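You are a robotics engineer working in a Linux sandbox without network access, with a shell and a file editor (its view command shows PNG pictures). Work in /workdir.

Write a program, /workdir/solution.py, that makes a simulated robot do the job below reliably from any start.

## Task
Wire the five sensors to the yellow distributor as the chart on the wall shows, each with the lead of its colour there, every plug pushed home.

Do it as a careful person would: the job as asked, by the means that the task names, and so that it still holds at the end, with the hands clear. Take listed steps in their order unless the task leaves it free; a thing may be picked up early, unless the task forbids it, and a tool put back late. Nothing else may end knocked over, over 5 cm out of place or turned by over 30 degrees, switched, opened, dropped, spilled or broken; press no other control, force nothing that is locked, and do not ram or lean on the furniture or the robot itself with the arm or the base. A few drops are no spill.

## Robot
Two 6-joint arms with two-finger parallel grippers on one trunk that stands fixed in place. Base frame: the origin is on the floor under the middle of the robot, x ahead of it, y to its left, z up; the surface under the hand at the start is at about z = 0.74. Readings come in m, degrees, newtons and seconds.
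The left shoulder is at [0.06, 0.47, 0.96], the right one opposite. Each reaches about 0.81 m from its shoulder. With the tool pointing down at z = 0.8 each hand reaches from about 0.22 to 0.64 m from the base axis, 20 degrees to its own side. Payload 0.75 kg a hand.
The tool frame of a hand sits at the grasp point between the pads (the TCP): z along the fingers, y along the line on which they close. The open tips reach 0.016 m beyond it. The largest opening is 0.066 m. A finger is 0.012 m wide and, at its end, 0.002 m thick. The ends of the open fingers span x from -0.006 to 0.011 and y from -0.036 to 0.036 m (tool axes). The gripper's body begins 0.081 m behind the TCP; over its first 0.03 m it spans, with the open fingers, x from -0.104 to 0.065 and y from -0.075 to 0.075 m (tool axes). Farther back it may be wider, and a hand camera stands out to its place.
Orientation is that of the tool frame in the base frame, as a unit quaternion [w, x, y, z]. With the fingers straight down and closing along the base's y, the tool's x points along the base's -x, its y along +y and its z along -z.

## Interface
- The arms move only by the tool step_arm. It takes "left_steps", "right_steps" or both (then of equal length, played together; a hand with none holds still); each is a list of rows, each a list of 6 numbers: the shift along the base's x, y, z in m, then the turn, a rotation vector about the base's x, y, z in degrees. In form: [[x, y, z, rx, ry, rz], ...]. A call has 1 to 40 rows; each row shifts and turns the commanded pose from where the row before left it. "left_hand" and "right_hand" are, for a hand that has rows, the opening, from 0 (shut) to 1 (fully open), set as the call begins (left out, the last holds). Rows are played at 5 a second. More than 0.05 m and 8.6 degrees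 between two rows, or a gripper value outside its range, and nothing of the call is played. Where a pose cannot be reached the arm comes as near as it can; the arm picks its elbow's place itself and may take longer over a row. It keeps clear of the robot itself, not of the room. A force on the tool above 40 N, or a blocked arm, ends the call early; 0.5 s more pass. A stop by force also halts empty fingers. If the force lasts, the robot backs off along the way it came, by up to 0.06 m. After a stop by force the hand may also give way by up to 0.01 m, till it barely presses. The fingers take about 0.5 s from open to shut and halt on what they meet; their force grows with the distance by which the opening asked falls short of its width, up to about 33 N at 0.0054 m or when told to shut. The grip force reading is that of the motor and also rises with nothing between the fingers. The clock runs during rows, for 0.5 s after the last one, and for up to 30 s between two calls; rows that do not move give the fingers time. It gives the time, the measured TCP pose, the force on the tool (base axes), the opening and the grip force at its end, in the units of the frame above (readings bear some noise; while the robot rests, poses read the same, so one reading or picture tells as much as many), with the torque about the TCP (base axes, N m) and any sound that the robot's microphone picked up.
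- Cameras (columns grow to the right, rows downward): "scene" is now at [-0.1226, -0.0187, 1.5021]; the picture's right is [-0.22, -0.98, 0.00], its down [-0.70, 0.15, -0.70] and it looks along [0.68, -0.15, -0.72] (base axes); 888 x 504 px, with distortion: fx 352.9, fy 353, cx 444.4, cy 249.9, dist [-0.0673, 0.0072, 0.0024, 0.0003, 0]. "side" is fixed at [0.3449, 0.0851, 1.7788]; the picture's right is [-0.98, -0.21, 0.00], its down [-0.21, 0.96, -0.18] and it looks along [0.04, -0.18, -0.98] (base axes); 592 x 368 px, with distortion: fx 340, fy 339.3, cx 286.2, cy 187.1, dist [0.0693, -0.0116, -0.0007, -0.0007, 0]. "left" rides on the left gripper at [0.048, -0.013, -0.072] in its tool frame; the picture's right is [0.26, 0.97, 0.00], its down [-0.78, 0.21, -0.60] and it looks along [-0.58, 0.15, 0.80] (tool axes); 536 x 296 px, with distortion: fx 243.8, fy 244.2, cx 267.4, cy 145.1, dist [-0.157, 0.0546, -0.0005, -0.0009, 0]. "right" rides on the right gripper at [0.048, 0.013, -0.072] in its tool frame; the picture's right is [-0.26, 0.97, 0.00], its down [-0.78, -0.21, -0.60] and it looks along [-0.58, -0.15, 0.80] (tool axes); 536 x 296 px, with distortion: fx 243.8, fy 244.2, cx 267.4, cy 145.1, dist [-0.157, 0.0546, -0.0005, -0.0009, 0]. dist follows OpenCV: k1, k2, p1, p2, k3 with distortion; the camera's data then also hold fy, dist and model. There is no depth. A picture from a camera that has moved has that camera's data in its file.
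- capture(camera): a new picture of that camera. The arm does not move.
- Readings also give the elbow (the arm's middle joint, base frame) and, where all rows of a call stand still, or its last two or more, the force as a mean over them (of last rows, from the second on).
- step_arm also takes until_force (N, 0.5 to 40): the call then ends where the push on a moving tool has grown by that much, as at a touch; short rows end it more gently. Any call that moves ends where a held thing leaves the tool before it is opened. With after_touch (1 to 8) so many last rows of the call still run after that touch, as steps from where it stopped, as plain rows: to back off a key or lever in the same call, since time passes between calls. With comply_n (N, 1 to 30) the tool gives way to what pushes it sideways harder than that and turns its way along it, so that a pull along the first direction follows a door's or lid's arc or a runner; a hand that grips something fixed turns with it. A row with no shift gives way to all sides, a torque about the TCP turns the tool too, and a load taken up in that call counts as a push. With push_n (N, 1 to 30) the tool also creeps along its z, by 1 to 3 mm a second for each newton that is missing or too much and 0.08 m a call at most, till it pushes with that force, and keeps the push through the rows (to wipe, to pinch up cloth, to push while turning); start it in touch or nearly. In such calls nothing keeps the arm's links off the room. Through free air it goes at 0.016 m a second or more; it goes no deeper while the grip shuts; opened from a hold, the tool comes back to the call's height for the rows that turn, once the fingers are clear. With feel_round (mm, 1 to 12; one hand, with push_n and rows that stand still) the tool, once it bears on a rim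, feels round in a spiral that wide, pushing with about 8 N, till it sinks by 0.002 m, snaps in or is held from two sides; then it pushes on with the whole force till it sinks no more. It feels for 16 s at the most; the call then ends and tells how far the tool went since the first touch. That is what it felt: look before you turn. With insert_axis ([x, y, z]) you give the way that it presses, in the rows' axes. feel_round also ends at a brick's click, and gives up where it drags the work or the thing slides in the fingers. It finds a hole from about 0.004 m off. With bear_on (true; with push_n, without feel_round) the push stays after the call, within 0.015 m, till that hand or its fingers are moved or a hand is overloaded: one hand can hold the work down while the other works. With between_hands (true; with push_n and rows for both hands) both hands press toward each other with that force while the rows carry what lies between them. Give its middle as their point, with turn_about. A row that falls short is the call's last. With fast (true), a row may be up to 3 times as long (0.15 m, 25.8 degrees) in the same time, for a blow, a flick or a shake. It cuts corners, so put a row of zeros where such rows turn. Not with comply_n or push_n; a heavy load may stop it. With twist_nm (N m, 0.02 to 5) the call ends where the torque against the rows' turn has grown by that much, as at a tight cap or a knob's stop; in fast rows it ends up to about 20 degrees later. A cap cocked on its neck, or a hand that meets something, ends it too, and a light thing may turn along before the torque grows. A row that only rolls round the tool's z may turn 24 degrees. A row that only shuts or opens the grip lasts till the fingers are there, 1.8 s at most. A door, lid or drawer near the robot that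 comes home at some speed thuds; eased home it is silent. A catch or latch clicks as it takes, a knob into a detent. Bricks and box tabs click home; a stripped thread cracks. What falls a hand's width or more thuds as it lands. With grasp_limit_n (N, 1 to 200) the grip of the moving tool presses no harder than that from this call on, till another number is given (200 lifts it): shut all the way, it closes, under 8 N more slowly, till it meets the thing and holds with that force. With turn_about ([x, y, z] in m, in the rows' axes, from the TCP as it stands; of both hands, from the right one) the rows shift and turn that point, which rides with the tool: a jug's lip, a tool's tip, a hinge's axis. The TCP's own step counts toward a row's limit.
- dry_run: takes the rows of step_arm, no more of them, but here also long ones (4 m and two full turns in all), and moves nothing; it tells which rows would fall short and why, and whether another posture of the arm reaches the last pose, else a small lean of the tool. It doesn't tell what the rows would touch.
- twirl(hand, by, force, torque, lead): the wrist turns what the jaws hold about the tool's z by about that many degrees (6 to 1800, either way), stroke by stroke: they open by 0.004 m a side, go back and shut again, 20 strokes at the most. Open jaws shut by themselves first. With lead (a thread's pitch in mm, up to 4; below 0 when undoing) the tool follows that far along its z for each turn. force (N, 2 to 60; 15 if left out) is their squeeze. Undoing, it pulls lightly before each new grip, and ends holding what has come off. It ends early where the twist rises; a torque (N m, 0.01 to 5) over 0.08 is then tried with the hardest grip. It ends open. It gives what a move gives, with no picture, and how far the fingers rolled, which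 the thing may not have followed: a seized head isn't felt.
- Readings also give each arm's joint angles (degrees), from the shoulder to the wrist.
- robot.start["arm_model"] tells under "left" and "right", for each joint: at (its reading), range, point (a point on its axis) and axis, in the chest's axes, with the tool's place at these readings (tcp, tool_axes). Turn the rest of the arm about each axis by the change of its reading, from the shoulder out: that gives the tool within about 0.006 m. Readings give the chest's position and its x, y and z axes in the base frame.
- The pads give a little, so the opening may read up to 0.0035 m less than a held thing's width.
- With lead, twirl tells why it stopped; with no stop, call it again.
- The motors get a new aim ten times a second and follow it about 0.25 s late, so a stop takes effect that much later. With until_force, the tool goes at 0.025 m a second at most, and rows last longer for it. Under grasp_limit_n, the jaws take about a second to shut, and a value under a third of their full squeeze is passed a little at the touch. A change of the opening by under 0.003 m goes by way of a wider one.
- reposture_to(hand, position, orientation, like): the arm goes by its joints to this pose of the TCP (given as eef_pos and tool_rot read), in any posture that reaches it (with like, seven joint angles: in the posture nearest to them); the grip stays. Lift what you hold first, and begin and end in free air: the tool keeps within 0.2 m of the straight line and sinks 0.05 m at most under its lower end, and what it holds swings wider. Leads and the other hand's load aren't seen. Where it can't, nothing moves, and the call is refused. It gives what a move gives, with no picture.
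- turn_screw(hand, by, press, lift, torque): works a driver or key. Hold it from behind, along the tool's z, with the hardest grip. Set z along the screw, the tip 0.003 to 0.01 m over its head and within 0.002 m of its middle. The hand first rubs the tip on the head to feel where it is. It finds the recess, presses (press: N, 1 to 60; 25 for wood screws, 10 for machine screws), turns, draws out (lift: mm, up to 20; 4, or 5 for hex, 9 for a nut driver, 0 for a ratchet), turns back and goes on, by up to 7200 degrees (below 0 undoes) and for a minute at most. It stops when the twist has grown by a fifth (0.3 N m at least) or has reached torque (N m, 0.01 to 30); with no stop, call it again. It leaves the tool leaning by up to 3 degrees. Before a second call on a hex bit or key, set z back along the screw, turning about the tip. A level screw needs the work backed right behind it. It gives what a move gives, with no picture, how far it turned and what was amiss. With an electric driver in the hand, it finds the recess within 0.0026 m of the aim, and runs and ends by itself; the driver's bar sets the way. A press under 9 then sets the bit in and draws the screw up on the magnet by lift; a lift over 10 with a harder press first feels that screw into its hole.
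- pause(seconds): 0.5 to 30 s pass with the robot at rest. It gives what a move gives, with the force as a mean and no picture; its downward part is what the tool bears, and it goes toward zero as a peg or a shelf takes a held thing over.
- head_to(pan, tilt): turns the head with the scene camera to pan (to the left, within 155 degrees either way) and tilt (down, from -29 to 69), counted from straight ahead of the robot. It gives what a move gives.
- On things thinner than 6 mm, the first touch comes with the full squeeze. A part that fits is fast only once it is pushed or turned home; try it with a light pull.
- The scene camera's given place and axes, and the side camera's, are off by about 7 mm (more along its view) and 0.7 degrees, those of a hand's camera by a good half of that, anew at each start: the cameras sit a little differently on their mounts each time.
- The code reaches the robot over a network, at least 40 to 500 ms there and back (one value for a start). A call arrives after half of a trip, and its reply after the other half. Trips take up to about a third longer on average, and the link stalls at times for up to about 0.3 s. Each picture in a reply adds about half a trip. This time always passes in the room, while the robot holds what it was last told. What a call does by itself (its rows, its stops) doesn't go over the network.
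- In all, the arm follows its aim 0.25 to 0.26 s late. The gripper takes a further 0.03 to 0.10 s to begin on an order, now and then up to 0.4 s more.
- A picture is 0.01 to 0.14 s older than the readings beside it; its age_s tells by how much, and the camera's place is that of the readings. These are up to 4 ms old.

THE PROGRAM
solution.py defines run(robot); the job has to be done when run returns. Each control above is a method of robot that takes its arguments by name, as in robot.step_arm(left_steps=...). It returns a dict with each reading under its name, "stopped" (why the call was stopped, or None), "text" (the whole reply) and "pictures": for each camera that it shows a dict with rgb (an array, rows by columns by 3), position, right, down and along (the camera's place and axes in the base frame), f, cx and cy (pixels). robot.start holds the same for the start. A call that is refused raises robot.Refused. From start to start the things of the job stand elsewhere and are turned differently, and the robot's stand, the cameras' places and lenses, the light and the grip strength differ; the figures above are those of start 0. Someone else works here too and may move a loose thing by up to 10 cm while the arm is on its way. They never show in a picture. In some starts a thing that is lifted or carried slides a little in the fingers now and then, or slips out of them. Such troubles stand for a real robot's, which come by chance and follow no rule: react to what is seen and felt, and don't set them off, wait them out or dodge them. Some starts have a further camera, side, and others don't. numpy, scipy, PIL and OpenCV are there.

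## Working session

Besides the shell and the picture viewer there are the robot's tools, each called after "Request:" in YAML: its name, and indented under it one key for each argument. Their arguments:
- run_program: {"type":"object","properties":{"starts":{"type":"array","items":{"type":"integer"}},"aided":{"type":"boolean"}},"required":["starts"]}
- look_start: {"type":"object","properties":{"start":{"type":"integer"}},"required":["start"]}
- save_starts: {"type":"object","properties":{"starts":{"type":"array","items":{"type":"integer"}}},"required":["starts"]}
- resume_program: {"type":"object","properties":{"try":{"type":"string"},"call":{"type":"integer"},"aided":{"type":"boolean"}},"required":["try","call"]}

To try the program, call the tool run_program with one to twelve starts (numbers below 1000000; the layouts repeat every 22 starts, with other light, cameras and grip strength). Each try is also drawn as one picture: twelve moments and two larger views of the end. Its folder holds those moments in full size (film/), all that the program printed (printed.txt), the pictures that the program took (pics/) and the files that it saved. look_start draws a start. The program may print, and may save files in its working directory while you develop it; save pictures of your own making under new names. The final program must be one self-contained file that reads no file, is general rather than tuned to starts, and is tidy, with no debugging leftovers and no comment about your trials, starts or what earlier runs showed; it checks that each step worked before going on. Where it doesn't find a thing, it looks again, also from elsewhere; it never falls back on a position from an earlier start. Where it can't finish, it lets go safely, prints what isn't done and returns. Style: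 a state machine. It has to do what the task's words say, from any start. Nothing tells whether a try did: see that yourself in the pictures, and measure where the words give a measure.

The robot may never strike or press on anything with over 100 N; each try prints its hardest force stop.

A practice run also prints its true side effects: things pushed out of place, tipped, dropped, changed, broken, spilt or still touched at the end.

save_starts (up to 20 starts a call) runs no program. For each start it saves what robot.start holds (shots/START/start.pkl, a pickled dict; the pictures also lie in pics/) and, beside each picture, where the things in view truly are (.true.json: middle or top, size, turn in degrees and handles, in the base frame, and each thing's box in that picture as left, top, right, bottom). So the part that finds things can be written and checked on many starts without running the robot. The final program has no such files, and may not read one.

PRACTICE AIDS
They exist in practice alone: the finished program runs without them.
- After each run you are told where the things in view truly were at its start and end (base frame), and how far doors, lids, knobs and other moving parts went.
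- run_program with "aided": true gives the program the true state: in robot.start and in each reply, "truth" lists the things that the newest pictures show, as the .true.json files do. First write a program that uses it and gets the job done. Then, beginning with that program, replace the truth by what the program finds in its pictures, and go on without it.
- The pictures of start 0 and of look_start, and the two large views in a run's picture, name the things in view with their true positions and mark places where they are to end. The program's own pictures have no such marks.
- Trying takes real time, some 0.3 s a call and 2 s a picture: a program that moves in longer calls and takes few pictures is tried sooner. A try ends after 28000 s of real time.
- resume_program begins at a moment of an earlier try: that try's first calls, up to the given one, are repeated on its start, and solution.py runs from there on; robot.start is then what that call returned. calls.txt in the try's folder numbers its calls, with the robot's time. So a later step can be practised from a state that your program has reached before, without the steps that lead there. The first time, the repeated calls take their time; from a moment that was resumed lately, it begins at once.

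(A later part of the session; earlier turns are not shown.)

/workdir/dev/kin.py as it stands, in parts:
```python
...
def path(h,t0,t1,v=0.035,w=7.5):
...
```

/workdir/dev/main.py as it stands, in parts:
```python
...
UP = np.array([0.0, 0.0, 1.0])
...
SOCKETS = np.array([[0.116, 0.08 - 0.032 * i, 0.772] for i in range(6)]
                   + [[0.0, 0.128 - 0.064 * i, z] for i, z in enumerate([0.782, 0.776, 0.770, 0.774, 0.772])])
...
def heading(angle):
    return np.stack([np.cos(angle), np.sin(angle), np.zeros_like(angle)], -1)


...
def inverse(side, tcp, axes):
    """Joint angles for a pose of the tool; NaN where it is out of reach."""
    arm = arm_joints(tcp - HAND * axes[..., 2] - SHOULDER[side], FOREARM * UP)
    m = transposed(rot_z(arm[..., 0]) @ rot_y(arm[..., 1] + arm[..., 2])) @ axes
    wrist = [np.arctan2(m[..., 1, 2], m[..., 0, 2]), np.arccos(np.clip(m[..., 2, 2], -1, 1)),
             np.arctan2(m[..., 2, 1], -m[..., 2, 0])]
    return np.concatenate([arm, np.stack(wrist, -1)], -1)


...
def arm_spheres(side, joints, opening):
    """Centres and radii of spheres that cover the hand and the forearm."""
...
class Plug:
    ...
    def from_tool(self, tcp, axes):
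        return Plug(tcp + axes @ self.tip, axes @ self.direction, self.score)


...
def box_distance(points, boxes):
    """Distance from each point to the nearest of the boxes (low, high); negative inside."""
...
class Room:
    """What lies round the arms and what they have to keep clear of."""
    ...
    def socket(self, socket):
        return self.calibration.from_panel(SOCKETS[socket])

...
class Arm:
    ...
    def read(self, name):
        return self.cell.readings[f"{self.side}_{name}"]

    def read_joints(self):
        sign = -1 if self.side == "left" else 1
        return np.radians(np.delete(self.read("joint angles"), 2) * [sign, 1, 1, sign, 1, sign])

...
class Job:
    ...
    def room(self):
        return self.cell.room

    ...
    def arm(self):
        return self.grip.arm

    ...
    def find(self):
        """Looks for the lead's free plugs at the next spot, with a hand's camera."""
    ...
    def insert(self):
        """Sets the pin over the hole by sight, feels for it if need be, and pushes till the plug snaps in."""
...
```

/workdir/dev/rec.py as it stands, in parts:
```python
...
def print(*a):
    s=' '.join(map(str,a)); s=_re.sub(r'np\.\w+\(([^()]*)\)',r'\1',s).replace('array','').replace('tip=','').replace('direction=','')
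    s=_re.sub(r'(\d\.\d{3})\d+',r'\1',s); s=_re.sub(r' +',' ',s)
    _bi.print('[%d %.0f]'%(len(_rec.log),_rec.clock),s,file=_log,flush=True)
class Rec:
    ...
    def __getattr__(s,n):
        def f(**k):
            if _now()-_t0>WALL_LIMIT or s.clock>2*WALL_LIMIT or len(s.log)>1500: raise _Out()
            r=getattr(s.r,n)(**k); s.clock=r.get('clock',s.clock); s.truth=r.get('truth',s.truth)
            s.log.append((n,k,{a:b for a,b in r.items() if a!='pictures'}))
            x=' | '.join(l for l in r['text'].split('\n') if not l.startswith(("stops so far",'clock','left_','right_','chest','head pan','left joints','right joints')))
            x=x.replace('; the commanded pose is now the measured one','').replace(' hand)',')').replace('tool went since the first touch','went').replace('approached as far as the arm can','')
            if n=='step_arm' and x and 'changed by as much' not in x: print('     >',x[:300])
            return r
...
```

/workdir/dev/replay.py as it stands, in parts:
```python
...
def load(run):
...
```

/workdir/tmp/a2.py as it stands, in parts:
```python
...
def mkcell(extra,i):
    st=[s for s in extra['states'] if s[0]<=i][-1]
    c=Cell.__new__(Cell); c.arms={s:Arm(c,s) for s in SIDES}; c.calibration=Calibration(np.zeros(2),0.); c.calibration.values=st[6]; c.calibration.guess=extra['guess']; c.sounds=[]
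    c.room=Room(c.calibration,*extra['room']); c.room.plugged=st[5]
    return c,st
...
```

View /workdir/tmp/v.png

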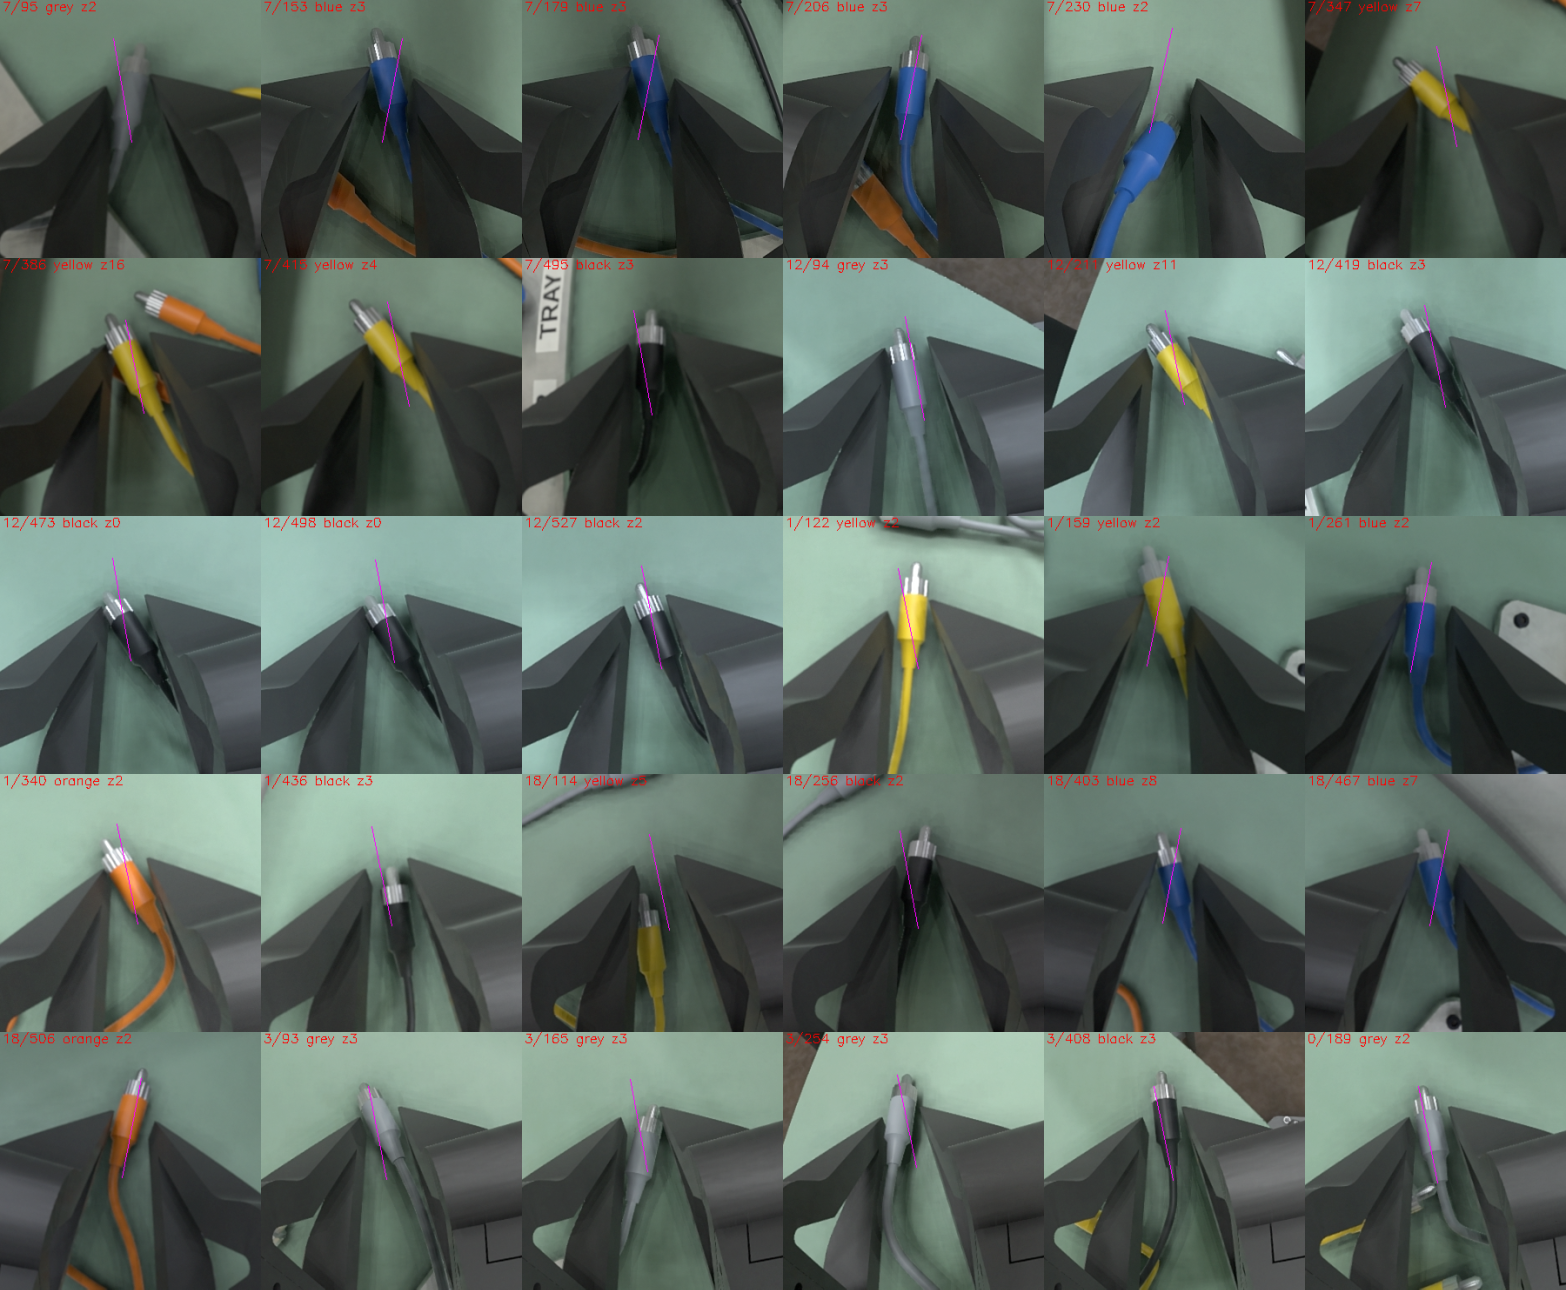

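```bash
cd /workdir; f(){ grep -v "stops so far" runs/010_start$1/log.txt | grep -v " depth \| options \|low look\|== plan\|== take\|width\|== calibrate\|== carry\|== insert\|the right went\|the left went\|\] \[ *0\.[0-9]* \|hover\|truth\|== reseat" | sed 's/Plug(//; s/ score=//; s/[()]//g' | cut -c1-130; }; for s in 12 18; do echo "---- $s"; f $s | grep -B6 "Setback" | grep -v "^--" | tail -62; done; grep -h "take \(left\|right\)" runs/010_*/log.txt | awk '{print $NF}' | sort | uniq -c
```

```text
---- 12
[211 499] near [1.27, 0.22, 1.33, 0.21]
[211 499] grip error [-3.45 1.142 4.821] 22.001 4.432
[217 508] near [1.43, 0.72, 1.42, 0.86, 1.24, 0.27]
[217 508] grip error [-0.511 -1.939 11.975] 1.657 2.741
[223 517] near [1.4, 0.62, 1.4, 0.64, 1.27, 0.25]
[223 517] grip error [ 0.597 -1.548 11.666] 1.531 -0.691
[224 520] Setback: the fingers missed the yellow plug.
[438 1031] take right [ 5.157 14.324] False [ 0.291, -0.297, 0.744], [-0.837, -0.542, -0.073],0.927 reseat
[440 1040] near [1.54, 0.84, 1.47, 0.84, 1.47, 0.47]
[444 1045] near [1.5, 0.62, 1.41, 0.58]
[444 1045] grip error [-2.087 -2.341 -3.706] 13.039 -14.596
[445 1047] reseat at [ 0.393, -0.45 , 0.746], [-0.5 , -0.866, 0. ],0.310
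[452 1062] near [0.66, 0.16, 1.47, 0.15, 0.67, 0.16]
[452 1062] Setback: the black plug is not where it was expected.
[466 1087] near [1.66, 0.75, 1.45, 0.79, 1.04, 0.19]
[466 1087] grip error [-2.422 -1.002 -4.706] 0.574 -17.619
[467 1089] reseat at [ 0.423, -0.45 , 0.746], [-0.5 , -0.866, 0. ],0.249
[473 1102] near [1.43, 0.26, 1.48, 0.2, 0.96, 0.08]
[473 1102] grip error [-8.791 0.259 -3.734] 21.245 0.217
[478 1109] near [0.54, 0.01]
[478 1109] Setback: the black plug is not where it was expected.
[491 1132] near [1.94, 0.7, 1.55, 0.74, 1.0, 0.14]
[491 1132] grip error [ 0.547 0.613 -6.706] 0.079 -18.458
[492 1135] reseat at [ 0.474, -0.452, 0.746], [-0.259, -0.966, 0. ],0.097
[498 1147] near [0.75, 0.29, 1.41, 0.17, 1.22, 0.12]
[498 1147] grip error [-11.181 0.312 -4.698] 20.289 0.664
[505 1158] near [0.69, 0.01]
[505 1158] Setback: the black plug is not where it was expected.
[514 1176] near [1.79, 0.83, 1.79, 0.83, 1.24, 0.41]
[518 1182] near [1.63, 0.35, 1.63, 0.35, 1.16, 0.14]
[518 1182] grip error [ 0.447 -0.8 -3.007] 27.937 -3.763
[519 1184] reseat at [ 0.261, -0.375, 0.746], [-0.966, -0.259, 0. ],0.202
[527 1202] near [1.6, 0.17, 1.6, 0.17, 1.1, 0.04]
[527 1202] grip error [-9.84 1.841 -2.283] 12.003 1.087
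[530 1208] Setback: the right hand met something.
---- 18
[201 512] take right [5.157 0. ] False [0.292, 0.027, 0.745], [-0.798, 0.602, -0.034],0.837 reseat
[204 522] near [1.68, 0.67, 1.66, 0.67, 1.21, 0.05]
[209 529] near [1.61, 0.56, 1.57, 0.56, 1.26, 0.11]
[209 529] grip error [-0.087 -2.156 3.626] 0.343 -9.123
[210 532] reseat at [0.264, 0.039, 0.746], [-0.259, 0.966, 0. ],0.157
[218 546] near [0.64, 0.0]
[218 546] Setback: the black plug is not where it was expected.
[225 562] take right [25.21 0. ] False [0.271, 0.009, 0.746], [-0.843, 0.538, 0.017],0.901 reseat
[227 567] near [1.63, 0.91, 1.64, 0.91, 1.22, 0.5]
[231 573] near [1.64, 0.84, 1.62, 0.84, 0.96, 0.16]
[231 573] grip error [ 0.647 0.054 -0.583] 0.156 -2.096
[232 575] reseat at [ 0.3 , -0.279, 0.746], [-0., -1., 0.],0.089
[233 579]  > heard: thud | stopped in row 13 right: the held thing left the tool
[233 579] Setback: the plug slipped out of the right hand.
[277 689] take right [42. 0.] False [ 0.356, -0.36 , 0.746], [-0.83 , -0.557, 0.011],0.912 carry
[279 691] near [1.12, 0.66, 1.12, 0.66, 0.97, 0.26]
[284 699] near [1.2, 0.73, 1.19, 0.73, 0.71, 0.15]
[284 699] grip error [-1.519 -0.656 -0.758] 0.552 0.711
[285 701] carry 0.0 1.0 [ 43.801 -14.054 11.382 -59.13 -37.835 121.21 ]
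[285 701] landing [0.247, 0.067, 0.746], [-0.719, 0.695, 0. ],2.122
[328 839] Setback: the grey plug doesn't go in.
[403 1006] near [1.22, 0.55, 1.29, 0.56, 0.84, 0.09]
[403 1006] grip error [-4.773 1.682 3.625] 26.124 2.734
[409 1016] near [1.26, 0.54, 1.3, 0.54]
[409 1016] grip error [-14.199 -3.232 8.238] 6.645 2.733
[415 1024] near [1.41, 0.54, 1.39, 0.52]
[415 1024] grip error [-12.498 -2.505 9.329] 1.339 2.977
[416 1027] Setback: the fingers missed the blue plug.
[426 1045] take left [5.157 0. ] False [0.486, 0.238, 0.746], [-0.237, 0.971, -0.013],0.850 reseat
[428 1048] near [1.53, 0.95, 1.52, 0.95, 0.98, 0.04]
[434 1057] near [1.46, 0.94, 1.44, 0.94]
[434 1057] grip error [ 0.835 -1.153 -1.823] 0.307 -3.756
[435 1060] reseat at [0.435, 0.31 , 0.746], [0., 1., 0.],-0.153
[442 1073] near [0.4, 0.0]
[442 1073] Setback: the blue plug is not where it was expected.
     31 carry
      8 hand_on
     40 reseat
```

```bash
cd /workdir; export OMP_NUM_THREADS=1; cat > tmp/h2.py <<'E'
import sys; sys.path.insert(0,'/workdir/tmp')
from cem import *
np.set_printoptions(precision=1)
rows=[]
R={(d['run'],p['j']):(r,c) for d,p,r,c in ref}
for d in data:
    if len(d['pics'])<2 or len(d['depths'])<3: continue
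    p=d['pics'][-1]; r,c=R[d['run'],p['j']]
    if c>20: continue
    dt=(r.tip-d['held'].from_tool(*p['pose']).tip)*1e3; f=heading(np.radians(d['az'])); B=np.array([f,np.cross(UP,f),UP])
    rows.append([B@(x[:3]+dt) for x in d['depths'][:3]]+[d['seated'],d['run'],d['i'],d['socket']])
rows.sort(key=lambda r:r[0][0])
for r in rows: print(*r)
E
python tmp/h2.py
```

```text
[-1.2  0.3  4.7] [-0.3 -0.   0.8] [-4.  -1.  -4.5] True 3 443 5
[-0.3 -0.1  1.6] [ 0.1 -0.4 -1.2] [  2.9  -0.  -10.7] True 1 206 2
[ 0.4 -0.1 -0.4] [ 3.2  0.1 -3. ] [  1.7  -0.6 -10.5] True 18 128 6
[0.7 1.8 3.6] [ 1.1  2.1 -0.4] [-0.7 -1.6 -8.7] True 12 136 1
[ 0.7  0.7 -0. ] [ 2.7  0.5 -0.6] [ 2.8 -0.4 -7.8] True 12 339 0
[1.1 0.3 3.7] [ 1.  -0.1 -1.4] [ 1.   0.4 -8.3] True 1 475 5
[1.5 0.1 1.2] [ 1.5 -0.2 -3.2] [  1.8   0.5 -10.7] True 18 185 10
[ 1.8 -0.3  4.8] [ 2.4 -0.5 -0.4] [-1.6 -0.3 -7.6] True 1 451 10
[ 1.8 -0.7  6.7] [ 5.  -0.9  2.7] [ 6.  -0.4 -4.9] False 18 90 6
[2.  0.6 1.8] [ 2.5 -0.2 -1.8] [ 1.6 -0.4 -9.6] True 12 289 7
[ 2.2 -0.3  2.1] [ 2.2  0.1 -1. ] [ 1.3 -0.4 -8.1] True 3 418 10
[2.3 0.1 1. ] [ 2.7 -0.6 -0.7] [-0.   0.5 -6.4] True 12 250 2
[2.5 0.2 2.8] [ 3.1 -0.5 -0.9] [ 1.  -0.2 -8.6] True 18 154 2
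[ 2.5 -0.8  2.1] [ 3.3 -0.1  1. ] [ 6.   0.5 -0.7] False 3 96 1
[ 2.6 -0.2  2. ] [ 2.9  0.  -0.9] [ -0.1  -0.6 -10. ] True 0 316 1
[2.7 1.2 2.2] [ 2.5  0.5 -1. ] [ 0.2  1.  -9.5] True 18 471 7
[2.7 0.4 3.2] [ 4.3  1.3 -0.3] [ 6.5  0.2 -1.5] False 12 113 1
[2.8 0.3 3.9] [ 2.9 -0.2 -0.8] [ 1.2 -0.2 -6.8] True 12 545 10
[2.9 1.7 2. ] [ 3.3  0.8 -0.4] [ 5.9  3.4 -1.3] False 12 125 1
[ 2.9 -1.   0.8] [ 4.3 -0.1 -0.6] [ 5.1 -0.2 -1.5] False 0 306 1
[ 2.9 -0.5  4.2] [ 3.  -1.4 -1.3] [ 2.4 -0.1 -8. ] True 7 505 10
[ 3.  -0.2  3. ] [ 3.5 -0.3 -0.5] [ 2.2 -0.2 -8.1] True 12 424 10
[ 3.  -0.3  2.8] [ 4.8  0.7 -0.4] [ 0.6 -1.  -6.1] True 1 362 4
[ 3.1 -0.8 -0.1] [ 4.1 -0.9 -0.3] [ 2.6 -1.3 -5.6] True 3 268 1
[3.1 0.3 3.4] [ 3.9  0.4 -0.7] [ 2.6 -1.1 -7.2] True 18 259 5
[ 3.1 -0.6  1.1] [4.6 1.  0.1] [-0.2 -1.  -8.4] True 12 178 6
[ 3.1 -0.4  1.8] [ 3.4 -0.7  0.6] [ 6.3 -0.1  0. ] False 3 184 1
[ 3.1 -0.5  3. ] [ 7.1  0.4 -0.8] [ 6.1 -1.5 -2.6] False 0 133 1
[ 3.2 -0.5  3.7] [ 4.3 -0.6 -0.6] [ 0.5 -1.2 -7.8] True 12 69 9
[3.4 0.3 2.1] [ 3.4 -0.9 -0.7] [-0.1  1.7 -8.9] True 7 125 7
[3.4 0.8 2.4] [4.1 1.5 0.7] [5.7 3.5 0.2] False 12 315 0
[ 3.5 -0.1  4.5] [ 4.2 -0.3 -0.7] [ 2.1 -0.7 -9.6] True 1 386 8
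[ 3.6 -1.7  1.3] [ 5.6  0.1 -0.6] [ 7.5 -1.5 -1.9] False 0 122 1
[ 3.7 -0.4  3.8] [ 5.5  1.2 -0.4] [ 6.6  1.2 -1.6] False 3 319 6
[ 3.7 -1.4 -0. ] [ 4.7 -0.2 -0.3] [ 5.7  1.7 -1.2] False 12 326 0
[3.8 1.5 3.5] [ 4.1  1.2 -0.9] [ 3.6  0.1 -6.2] True 3 471 7
[4.  1.3 1.3] [ 5.   0.2 -0.2] [ 3.4  0.2 -6.8] True 0 344 7
[ 4.1 -0.1  2.9] [ 4.2  0.1 -0.4] [-0.3 -0.6 -7.4] True 0 88 9
[ 4.2 -0.2  3.4] [ 5.3 -0.2 -0.8] [ 2.1 -1.1 -6.6] True 7 98 1
[ 4.3 -0.3  4.1] [ 4.3 -0.7 -0.8] [ 0.9 -0.9 -8.9] True 3 64 9
[ 4.3 -1.   3.4] [ 4.9 -0.1 -1.2] [ 2.5 -1.4 -8. ] True 1 127 6
[ 4.4 -0.2  3.6] [ 6.  -1.2 -0. ] [ 3.6 -0.1 -6. ] True 1 288 0
[4.4 0.7 2.2] [ 6.  -0.3 -0.1] [12.7 -0.6 -6.7] False 1 194 2
[ 4.5 -2.9 -0. ] [ 7.  -0.6 -0.4] [ 9.  -0.2 -0.9] False 0 192 1
[ 4.5 -0.5  2.4] [ 4.9 -0.3 -0.3] [ 5.2 -1.6 -0.9] False 0 80 9
[ 4.5 -0.3  1.8] [ 5.5  0.4 -0.4] [ 7.6  0.4 -1.2] False 12 103 1
[ 4.6 -0.3  2.7] [ 4.6 -0.5 -0.9] [-0.4 -0.7 -8. ] True 7 66 9
[ 4.6 -1.2  4. ] [ 4.5 -1.5 -0.1] [ 2.4 -1.9 -9.2] True 7 295 6
[ 4.7 -1.1  3.1] [ 5.6 -0.4 -0.3] [ 6.  -0.6 -5.7] False 18 67 6
[5.  0.3 2. ] [ 5.   0.1 -0.5] [ 7.9  0.8 -1.4] False 3 120 1
[ 5.1 -0.7  3.4] [ 6.4 -0.5 -0.5] [ 6.9 -0.6 -1.4] False 1 351 4
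[ 5.2 -3.1  1.2] [ 6.  -2.4  0.3] [ 8.9 -3.2 -0.5] False 3 108 1
[ 5.2 -0.5  3.1] [ 6.4 -0.  -0.1] [ 7.1 -0.7 -1.1] False 0 72 9
[ 5.4 -0.7  4. ] [7.4 0.2 3.5] [15.5  1.2 -3. ] False 0 175 1
[ 5.4 -2.2  3.4] [ 7.  -2.5  0.7] [ 9.7 -1.8 -1.2] False 3 257 1
[5.4 0.5 3.3] [ 6.6  1.1 -0.3] [ 8.7  1.  -1. ] False 0 109 1
[ 5.6 -0.9  2.9] [ 6.5 -0.8 -0.3] [10.1  7.4 -9.3] False 18 81 6
[ 6.1 -0.9  2. ] [ 7.1 -0.8  0.9] [ 7.7 -1.1 -0.6] False 7 280 6
[ 6.1 -1.1  1.8] [ 8.3 -0.3 -0. ] [10.8 -0.2 -0.9] False 3 133 1
[6.2 1.8 2.6] [7.7 0.3 0.4] [16.8  3.3 -8.6] False 0 431 8
[6.4 1.1 1.9] [ 8.2  1.9 -0.6] [ 9.1  1.9 -1.1] False 0 204 1
[ 6.6 -0.9  3.2] [ 7.7 -0.3 -0.5] [ 7.9 -0.2 -1.1] False 3 330 6
[6.6 0.2 3.3] [ 8.1  1.1 -0.8] [ 9.1  1.1 -1.3] False 3 351 6
[ 6.8 -1.2  1.9] [ 7.7 -0.5 -0.4] [ 8.7  0.3 -1.2] False 0 225 1
[ 7.2 -0.2  2.8] [ 7.2 -0.1  0.2] [ 8.8  0.5 -1.6] False 3 339 6
[ 7.6 -1.1  3.1] [ 9.3 -0.5 -0.5] [ 9.7 -0.5 -1.2] False 0 216 1
[7.7 1.4 3.5] [ 8.6  1.9 -0. ] [ 1.8  3.3 -6.8] False 7 209 0
[ 7.8 -2.6  1.4] [ 9.3 -1.8 -0.2] [11.9 -1.6 -0.5] False 3 194 1
[ 7.8 -0.3  3.2] [ 8.3 -0.4 -0.7] [10.5 -0.1 -1.4] False 3 218 1
[ 8.3 -0.6  2.1] [ 9.4 -0.2 -1.1] [10.  -1.9 -1.8] False 1 80 9
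[ 9.2 -0.8  4.8] [11.   0.3 -0.1] [17.4 -0.6 -8.4] False 18 309 9
[12.2 -0.6  6.5] [13.5  0.9 -0.2] [18.2 -3.5 -8. ] False 18 318 9
```

```bash
cd /workdir; export OMP_NUM_THREADS=1; cat > tmp/h3.py <<'E'
import sys; sys.path.insert(0,'/workdir/tmp')
from a2 import *
for s0 in (0,1,3,7,12,18):
    shots,log,extra=load(f'010_start{s0}'); c,st=mkcell(extra,1e9); out={}
    for s in shots:
        stt=[q for q in extra['states'] if q[0]<=s['i']][-1]
        for k,col in stt[5].items():
            for x in s['truth'] or []:
                if x['name']==col+' plug' and np.linalg.norm(np.array(x['centre'])-c.room.socket(k)-[0,0,.013])<0.018: out.setdefault(k,[]).append((x.get('tilt',-1),round((x['centre'][2]-SOCKETS[k,2])*1e3)))
    for k,v in out.items():
        v=np.array(v); print(s0,k,len(v),'tilt first',v[0,0],'max',v[:,0].max(),'last',v[-1,0],'z',v[:,1].min(),v[:,1].max(),v[-1,1],end=' | ')
    print()
E
python tmp/h3.py; ls runs/010_start0 runs/010_start0/film; cat runs/010_start0/printed.txt | tail -20
```

```text
0 9 67 tilt first 0 max 4 last 2 z 13 14 14 | 0 1 23 tilt first 3 max 4 last 3 z 15 16 16 | 0 7 17 tilt first 3 max 3 last 2 z 14 14 14 | 0 0 8 tilt first 4 max 4 last 3 z 15 15 15 | 
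1 6 70 tilt first 1 max 4 last 1 z 13 14 14 | 1 2 56 tilt first 2 max 2 last 2 z 14 14 14 | 1 7 50 tilt first 2 max 2 last 1 z 13 13 13 | 1 0 39 tilt first 3 max 3 last 3 z 14 14 14 | 1 4 26 tilt first 1 max 1 last 0 z 13 13 13 | 1 8 21 tilt first 2 max 2 last 1 z 13 13 13 | 1 10 9 tilt first 4 max 4 last 3 z 14 14 14 | 1 5 4 tilt first 2 max 2 last 2 z 13 13 13 | 
3 9 79 tilt first 4 max 4 last 3 z 14 14 14 | 3 1 41 tilt first 3 max 3 last 2 z 14 14 14 | 3 10 13 tilt first 2 max 2 last 0 z 13 13 13 | 3 5 8 tilt first 3 max 3 last 3 z 15 15 15 | 3 7 2 tilt first 3 max 3 last 3 z 14 14 14 | 
7 9 90 tilt first 2 max 2 last 1 z 13 13 13 | 7 1 84 tilt first 3 max 4 last 3 z 14 14 14 | 7 7 78 tilt first 2 max 2 last 1 z 13 13 13 | 7 6 44 tilt first 3 max 4 last 4 z 13 14 14 | 7 10 5 tilt first 0 max 0 last 0 z 13 13 13 | 
12 9 94 tilt first 3 max 3 last 3 z 14 14 14 | 12 1 81 tilt first 3 max 5 last 4 z 13 14 14 | 12 6 71 tilt first 0 max 4 last 2 z 13 15 15 | 12 2 58 tilt first 3 max 3 last 2 z 13 13 13 | 12 7 51 tilt first 4 max 4 last 3 z 14 14 14 | 12 0 42 tilt first 3 max 3 last 3 z 14 14 14 | 12 10 25 tilt first 2 max 2 last 2 z 13 13 13 | 
18 6 76 tilt first 0 max 2 last 1 z 13 13 13 | 18 2 71 tilt first 2 max 2 last 1 z 13 13 13 | 18 10 65 tilt first 0 max 2 last 1 z 13 13 13 | 18 5 50 tilt first 4 max 4 last 1 z 14 14 14 | 18 0 31 tilt first 3 max 4 last 2 z 14 14 14 | 18 7 9 tilt first 0 max 0 last 0 z 13 13 13 | 
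runs/010_start0:
calls.txt
film
film.png
log.pkl
log.txt
pics
printed.txt
solution.py

runs/010_start0/film:
00_0s.png
01_40s.png
02_65s.png
03_105s.png
04_158s.png
05_267s.png
06_364s.png
07_507s.png
08_686s.png
09_847s.png
10_942s.png
11_1043s.png
```

```bash
cd /workdir; export OMP_NUM_THREADS=1; cat > tmp/h4.py <<'E'
import sys; sys.path.insert(0,'/workdir/tmp')
from a2 import *
for s0 in (0,1,3,7,12,18):
    shots,log,extra=load(f'010_start{s0}'); free=[]
    for i,(n,k,r) in enumerate(log):
        if n!='step_arm' or i<5: continue
        c,st=mkcell(extra,i); c.readings=r; side='left' if 'left_steps' in k else 'right'; arm=c.arms[side]
        cen,rad=arm_spheres(side,arm.read_joints(),arm.read('width')); d=box_distance(cen,[Room.STAND])-rad
        m=[l for l in r['text'].split('\n') if 'out of reach' in l]
        if m: print(s0,i,st[1],side,'clear %.0f sphere %d'%(d.min()*1e3,d.argmin()),cen[d.argmin()],np.degrees(arm.read_joints()).round(),m[0][m[0].find('('):][:110])
        elif d.min()<0.02: free.append((round(d.min()*1e3),int(d.argmin())))
    print('free',sorted(set(free))[:14])
E
python tmp/h4.py
```

```text
0 263 reseat right clear -10 sphere 7 [ 0.19 -0.25  0.82] [ 59.  33. 121. -34.  63. -21.] (row 3: the arm would meet the robot's body; short by 0.004 m and 7.0 degrees)
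0 264 reseat right clear -10 sphere 7 [ 0.19 -0.25  0.82] [ 59.  33. 121. -34.  63. -21.] (row 1: the arm would meet the robot's body; short by 0.006 m and 8.0 degrees)
0 265 reseat right clear -10 sphere 7 [ 0.19 -0.25  0.82] [ 59.  33. 121. -34.  63. -21.] (row 1: the arm would meet the robot's body; short by 0.005 m and 8.0 degrees)
0 266 reseat right clear -10 sphere 7 [ 0.19 -0.25  0.82] [ 59.  33. 121. -34.  63. -21.] (row 1: the arm would meet the robot's body; short by 0.005 m and 8.0 degrees)
0 270 reseat right clear -11 sphere 7 [ 0.19 -0.25  0.81] [ 60.  34. 121. -34.  62. -19.] (row 1: the arm would meet the robot's body; short by 0.007 m and 6.0 degrees)
0 271 reseat right clear -11 sphere 7 [ 0.19 -0.25  0.81] [ 60.  34. 121. -34.  62. -19.] (row 1: the arm would meet the robot's body; short by 0.008 m and 6.0 degrees)
0 272 reseat right clear -11 sphere 7 [ 0.19 -0.25  0.81] [ 60.  34. 121. -34.  62. -19.] (row 1: the arm would meet the robot's body; short by 0.006 m and 6.0 degrees)
0 273 reseat right clear -11 sphere 7 [ 0.19 -0.25  0.81] [ 60.  34. 121. -34.  62. -19.] (row 1: the arm would meet the robot's body; short by 0.007 m and 6.0 degrees)
0 277 carry right clear -11 sphere 7 [ 0.19 -0.25  0.82] [ 60.  34. 121. -34.  62. -20.] (row 2: the arm would meet the robot's body; short by 0.016 m and 0.0 degrees)
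free [(-11, 7), (-10, 7), (2, 7), (3, 3), (4, 7), (5, 10), (5, 24), (6, 10), (7, 7), (8, 7), (12, 24), (13, 24), (14, 7), (14, 24)]
1 239 insert left clear -1 sphere 27 [ 0.2  -0.03  0.82] [ -80.   49.   84.   76.   57. -123.] (row 3: the arm would meet the robot's body; short by 0.0 m and 0.0 degrees)
1 241 release left clear -24 sphere 27 [ 0.18 -0.03  0.83] [ -83.   46.   86.   73.   59. -122.] (row 4: the arm would meet the robot's body; short by 0.006 m and 0.0 degrees)
1 398 release right clear -24 sphere 27 [ 0.18 -0.06  0.82] [ 82.  39. 105. -70.  63. 137.] (row 4: the arm would meet the robot's body; short by 0.008 m and 0.0 degrees)
1 460 release right clear -10 sphere 27 [ 0.18 -0.16  0.85] [ 79.  25. 129. -73.  60. 148.] (row 5: the arm would meet the robot's body; short by 0.005 m and 0.0 degrees)
free [(-12, 26), (-8, 29), (-7, 26), (-1, 27), (-1, 29), (0, 27), (1, 10), (2, 26), (3, 27), (3, 29), (4, 27), (6, 10), (6, 27), (6, 29)]
free [(10, 16), (12, 16), (17, 16), (17, 23), (18, 23)]
7 307 insert right clear 1 sphere 31 [ 0.2  -0.01  0.87] [  73.   53.   83. -109.   45.  138.] (row 3: the arm would meet the robot's body; short by 0.0 m and 0.0 degrees)
free [(-11, 30), (-1, 31), (4, 7), (5, 7), (9, 27), (11, 31), (12, 16), (12, 23), (13, 23), (13, 29), (14, 16), (15, 16), (16, 16), (16, 27)]
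12 299 release left clear 60 sphere 31 [ 0.25 -0.01  0.91] [ -68.   53.   74.   86.   33. -110.] (row 1: the arm can't take that pose from this posture; short by 0.0 m and 5.0 degrees)
free [(17, 23)]
18 326 insert right clear -14 sphere 31 [ 0.19 -0.06  0.86] [ 72.  48.  99. -93.  64. 140.] (row 3: the arm would meet the robot's body; short by 0.0 m and 0.0 degrees)
free [(-7, 31), (1, 3), (2, 3), (3, 31), (4, 3), (5, 3), (6, 31), (7, 7), (7, 10), (10, 7), (10, 31), (11, 30), (12, 7), (13, 7)]
```

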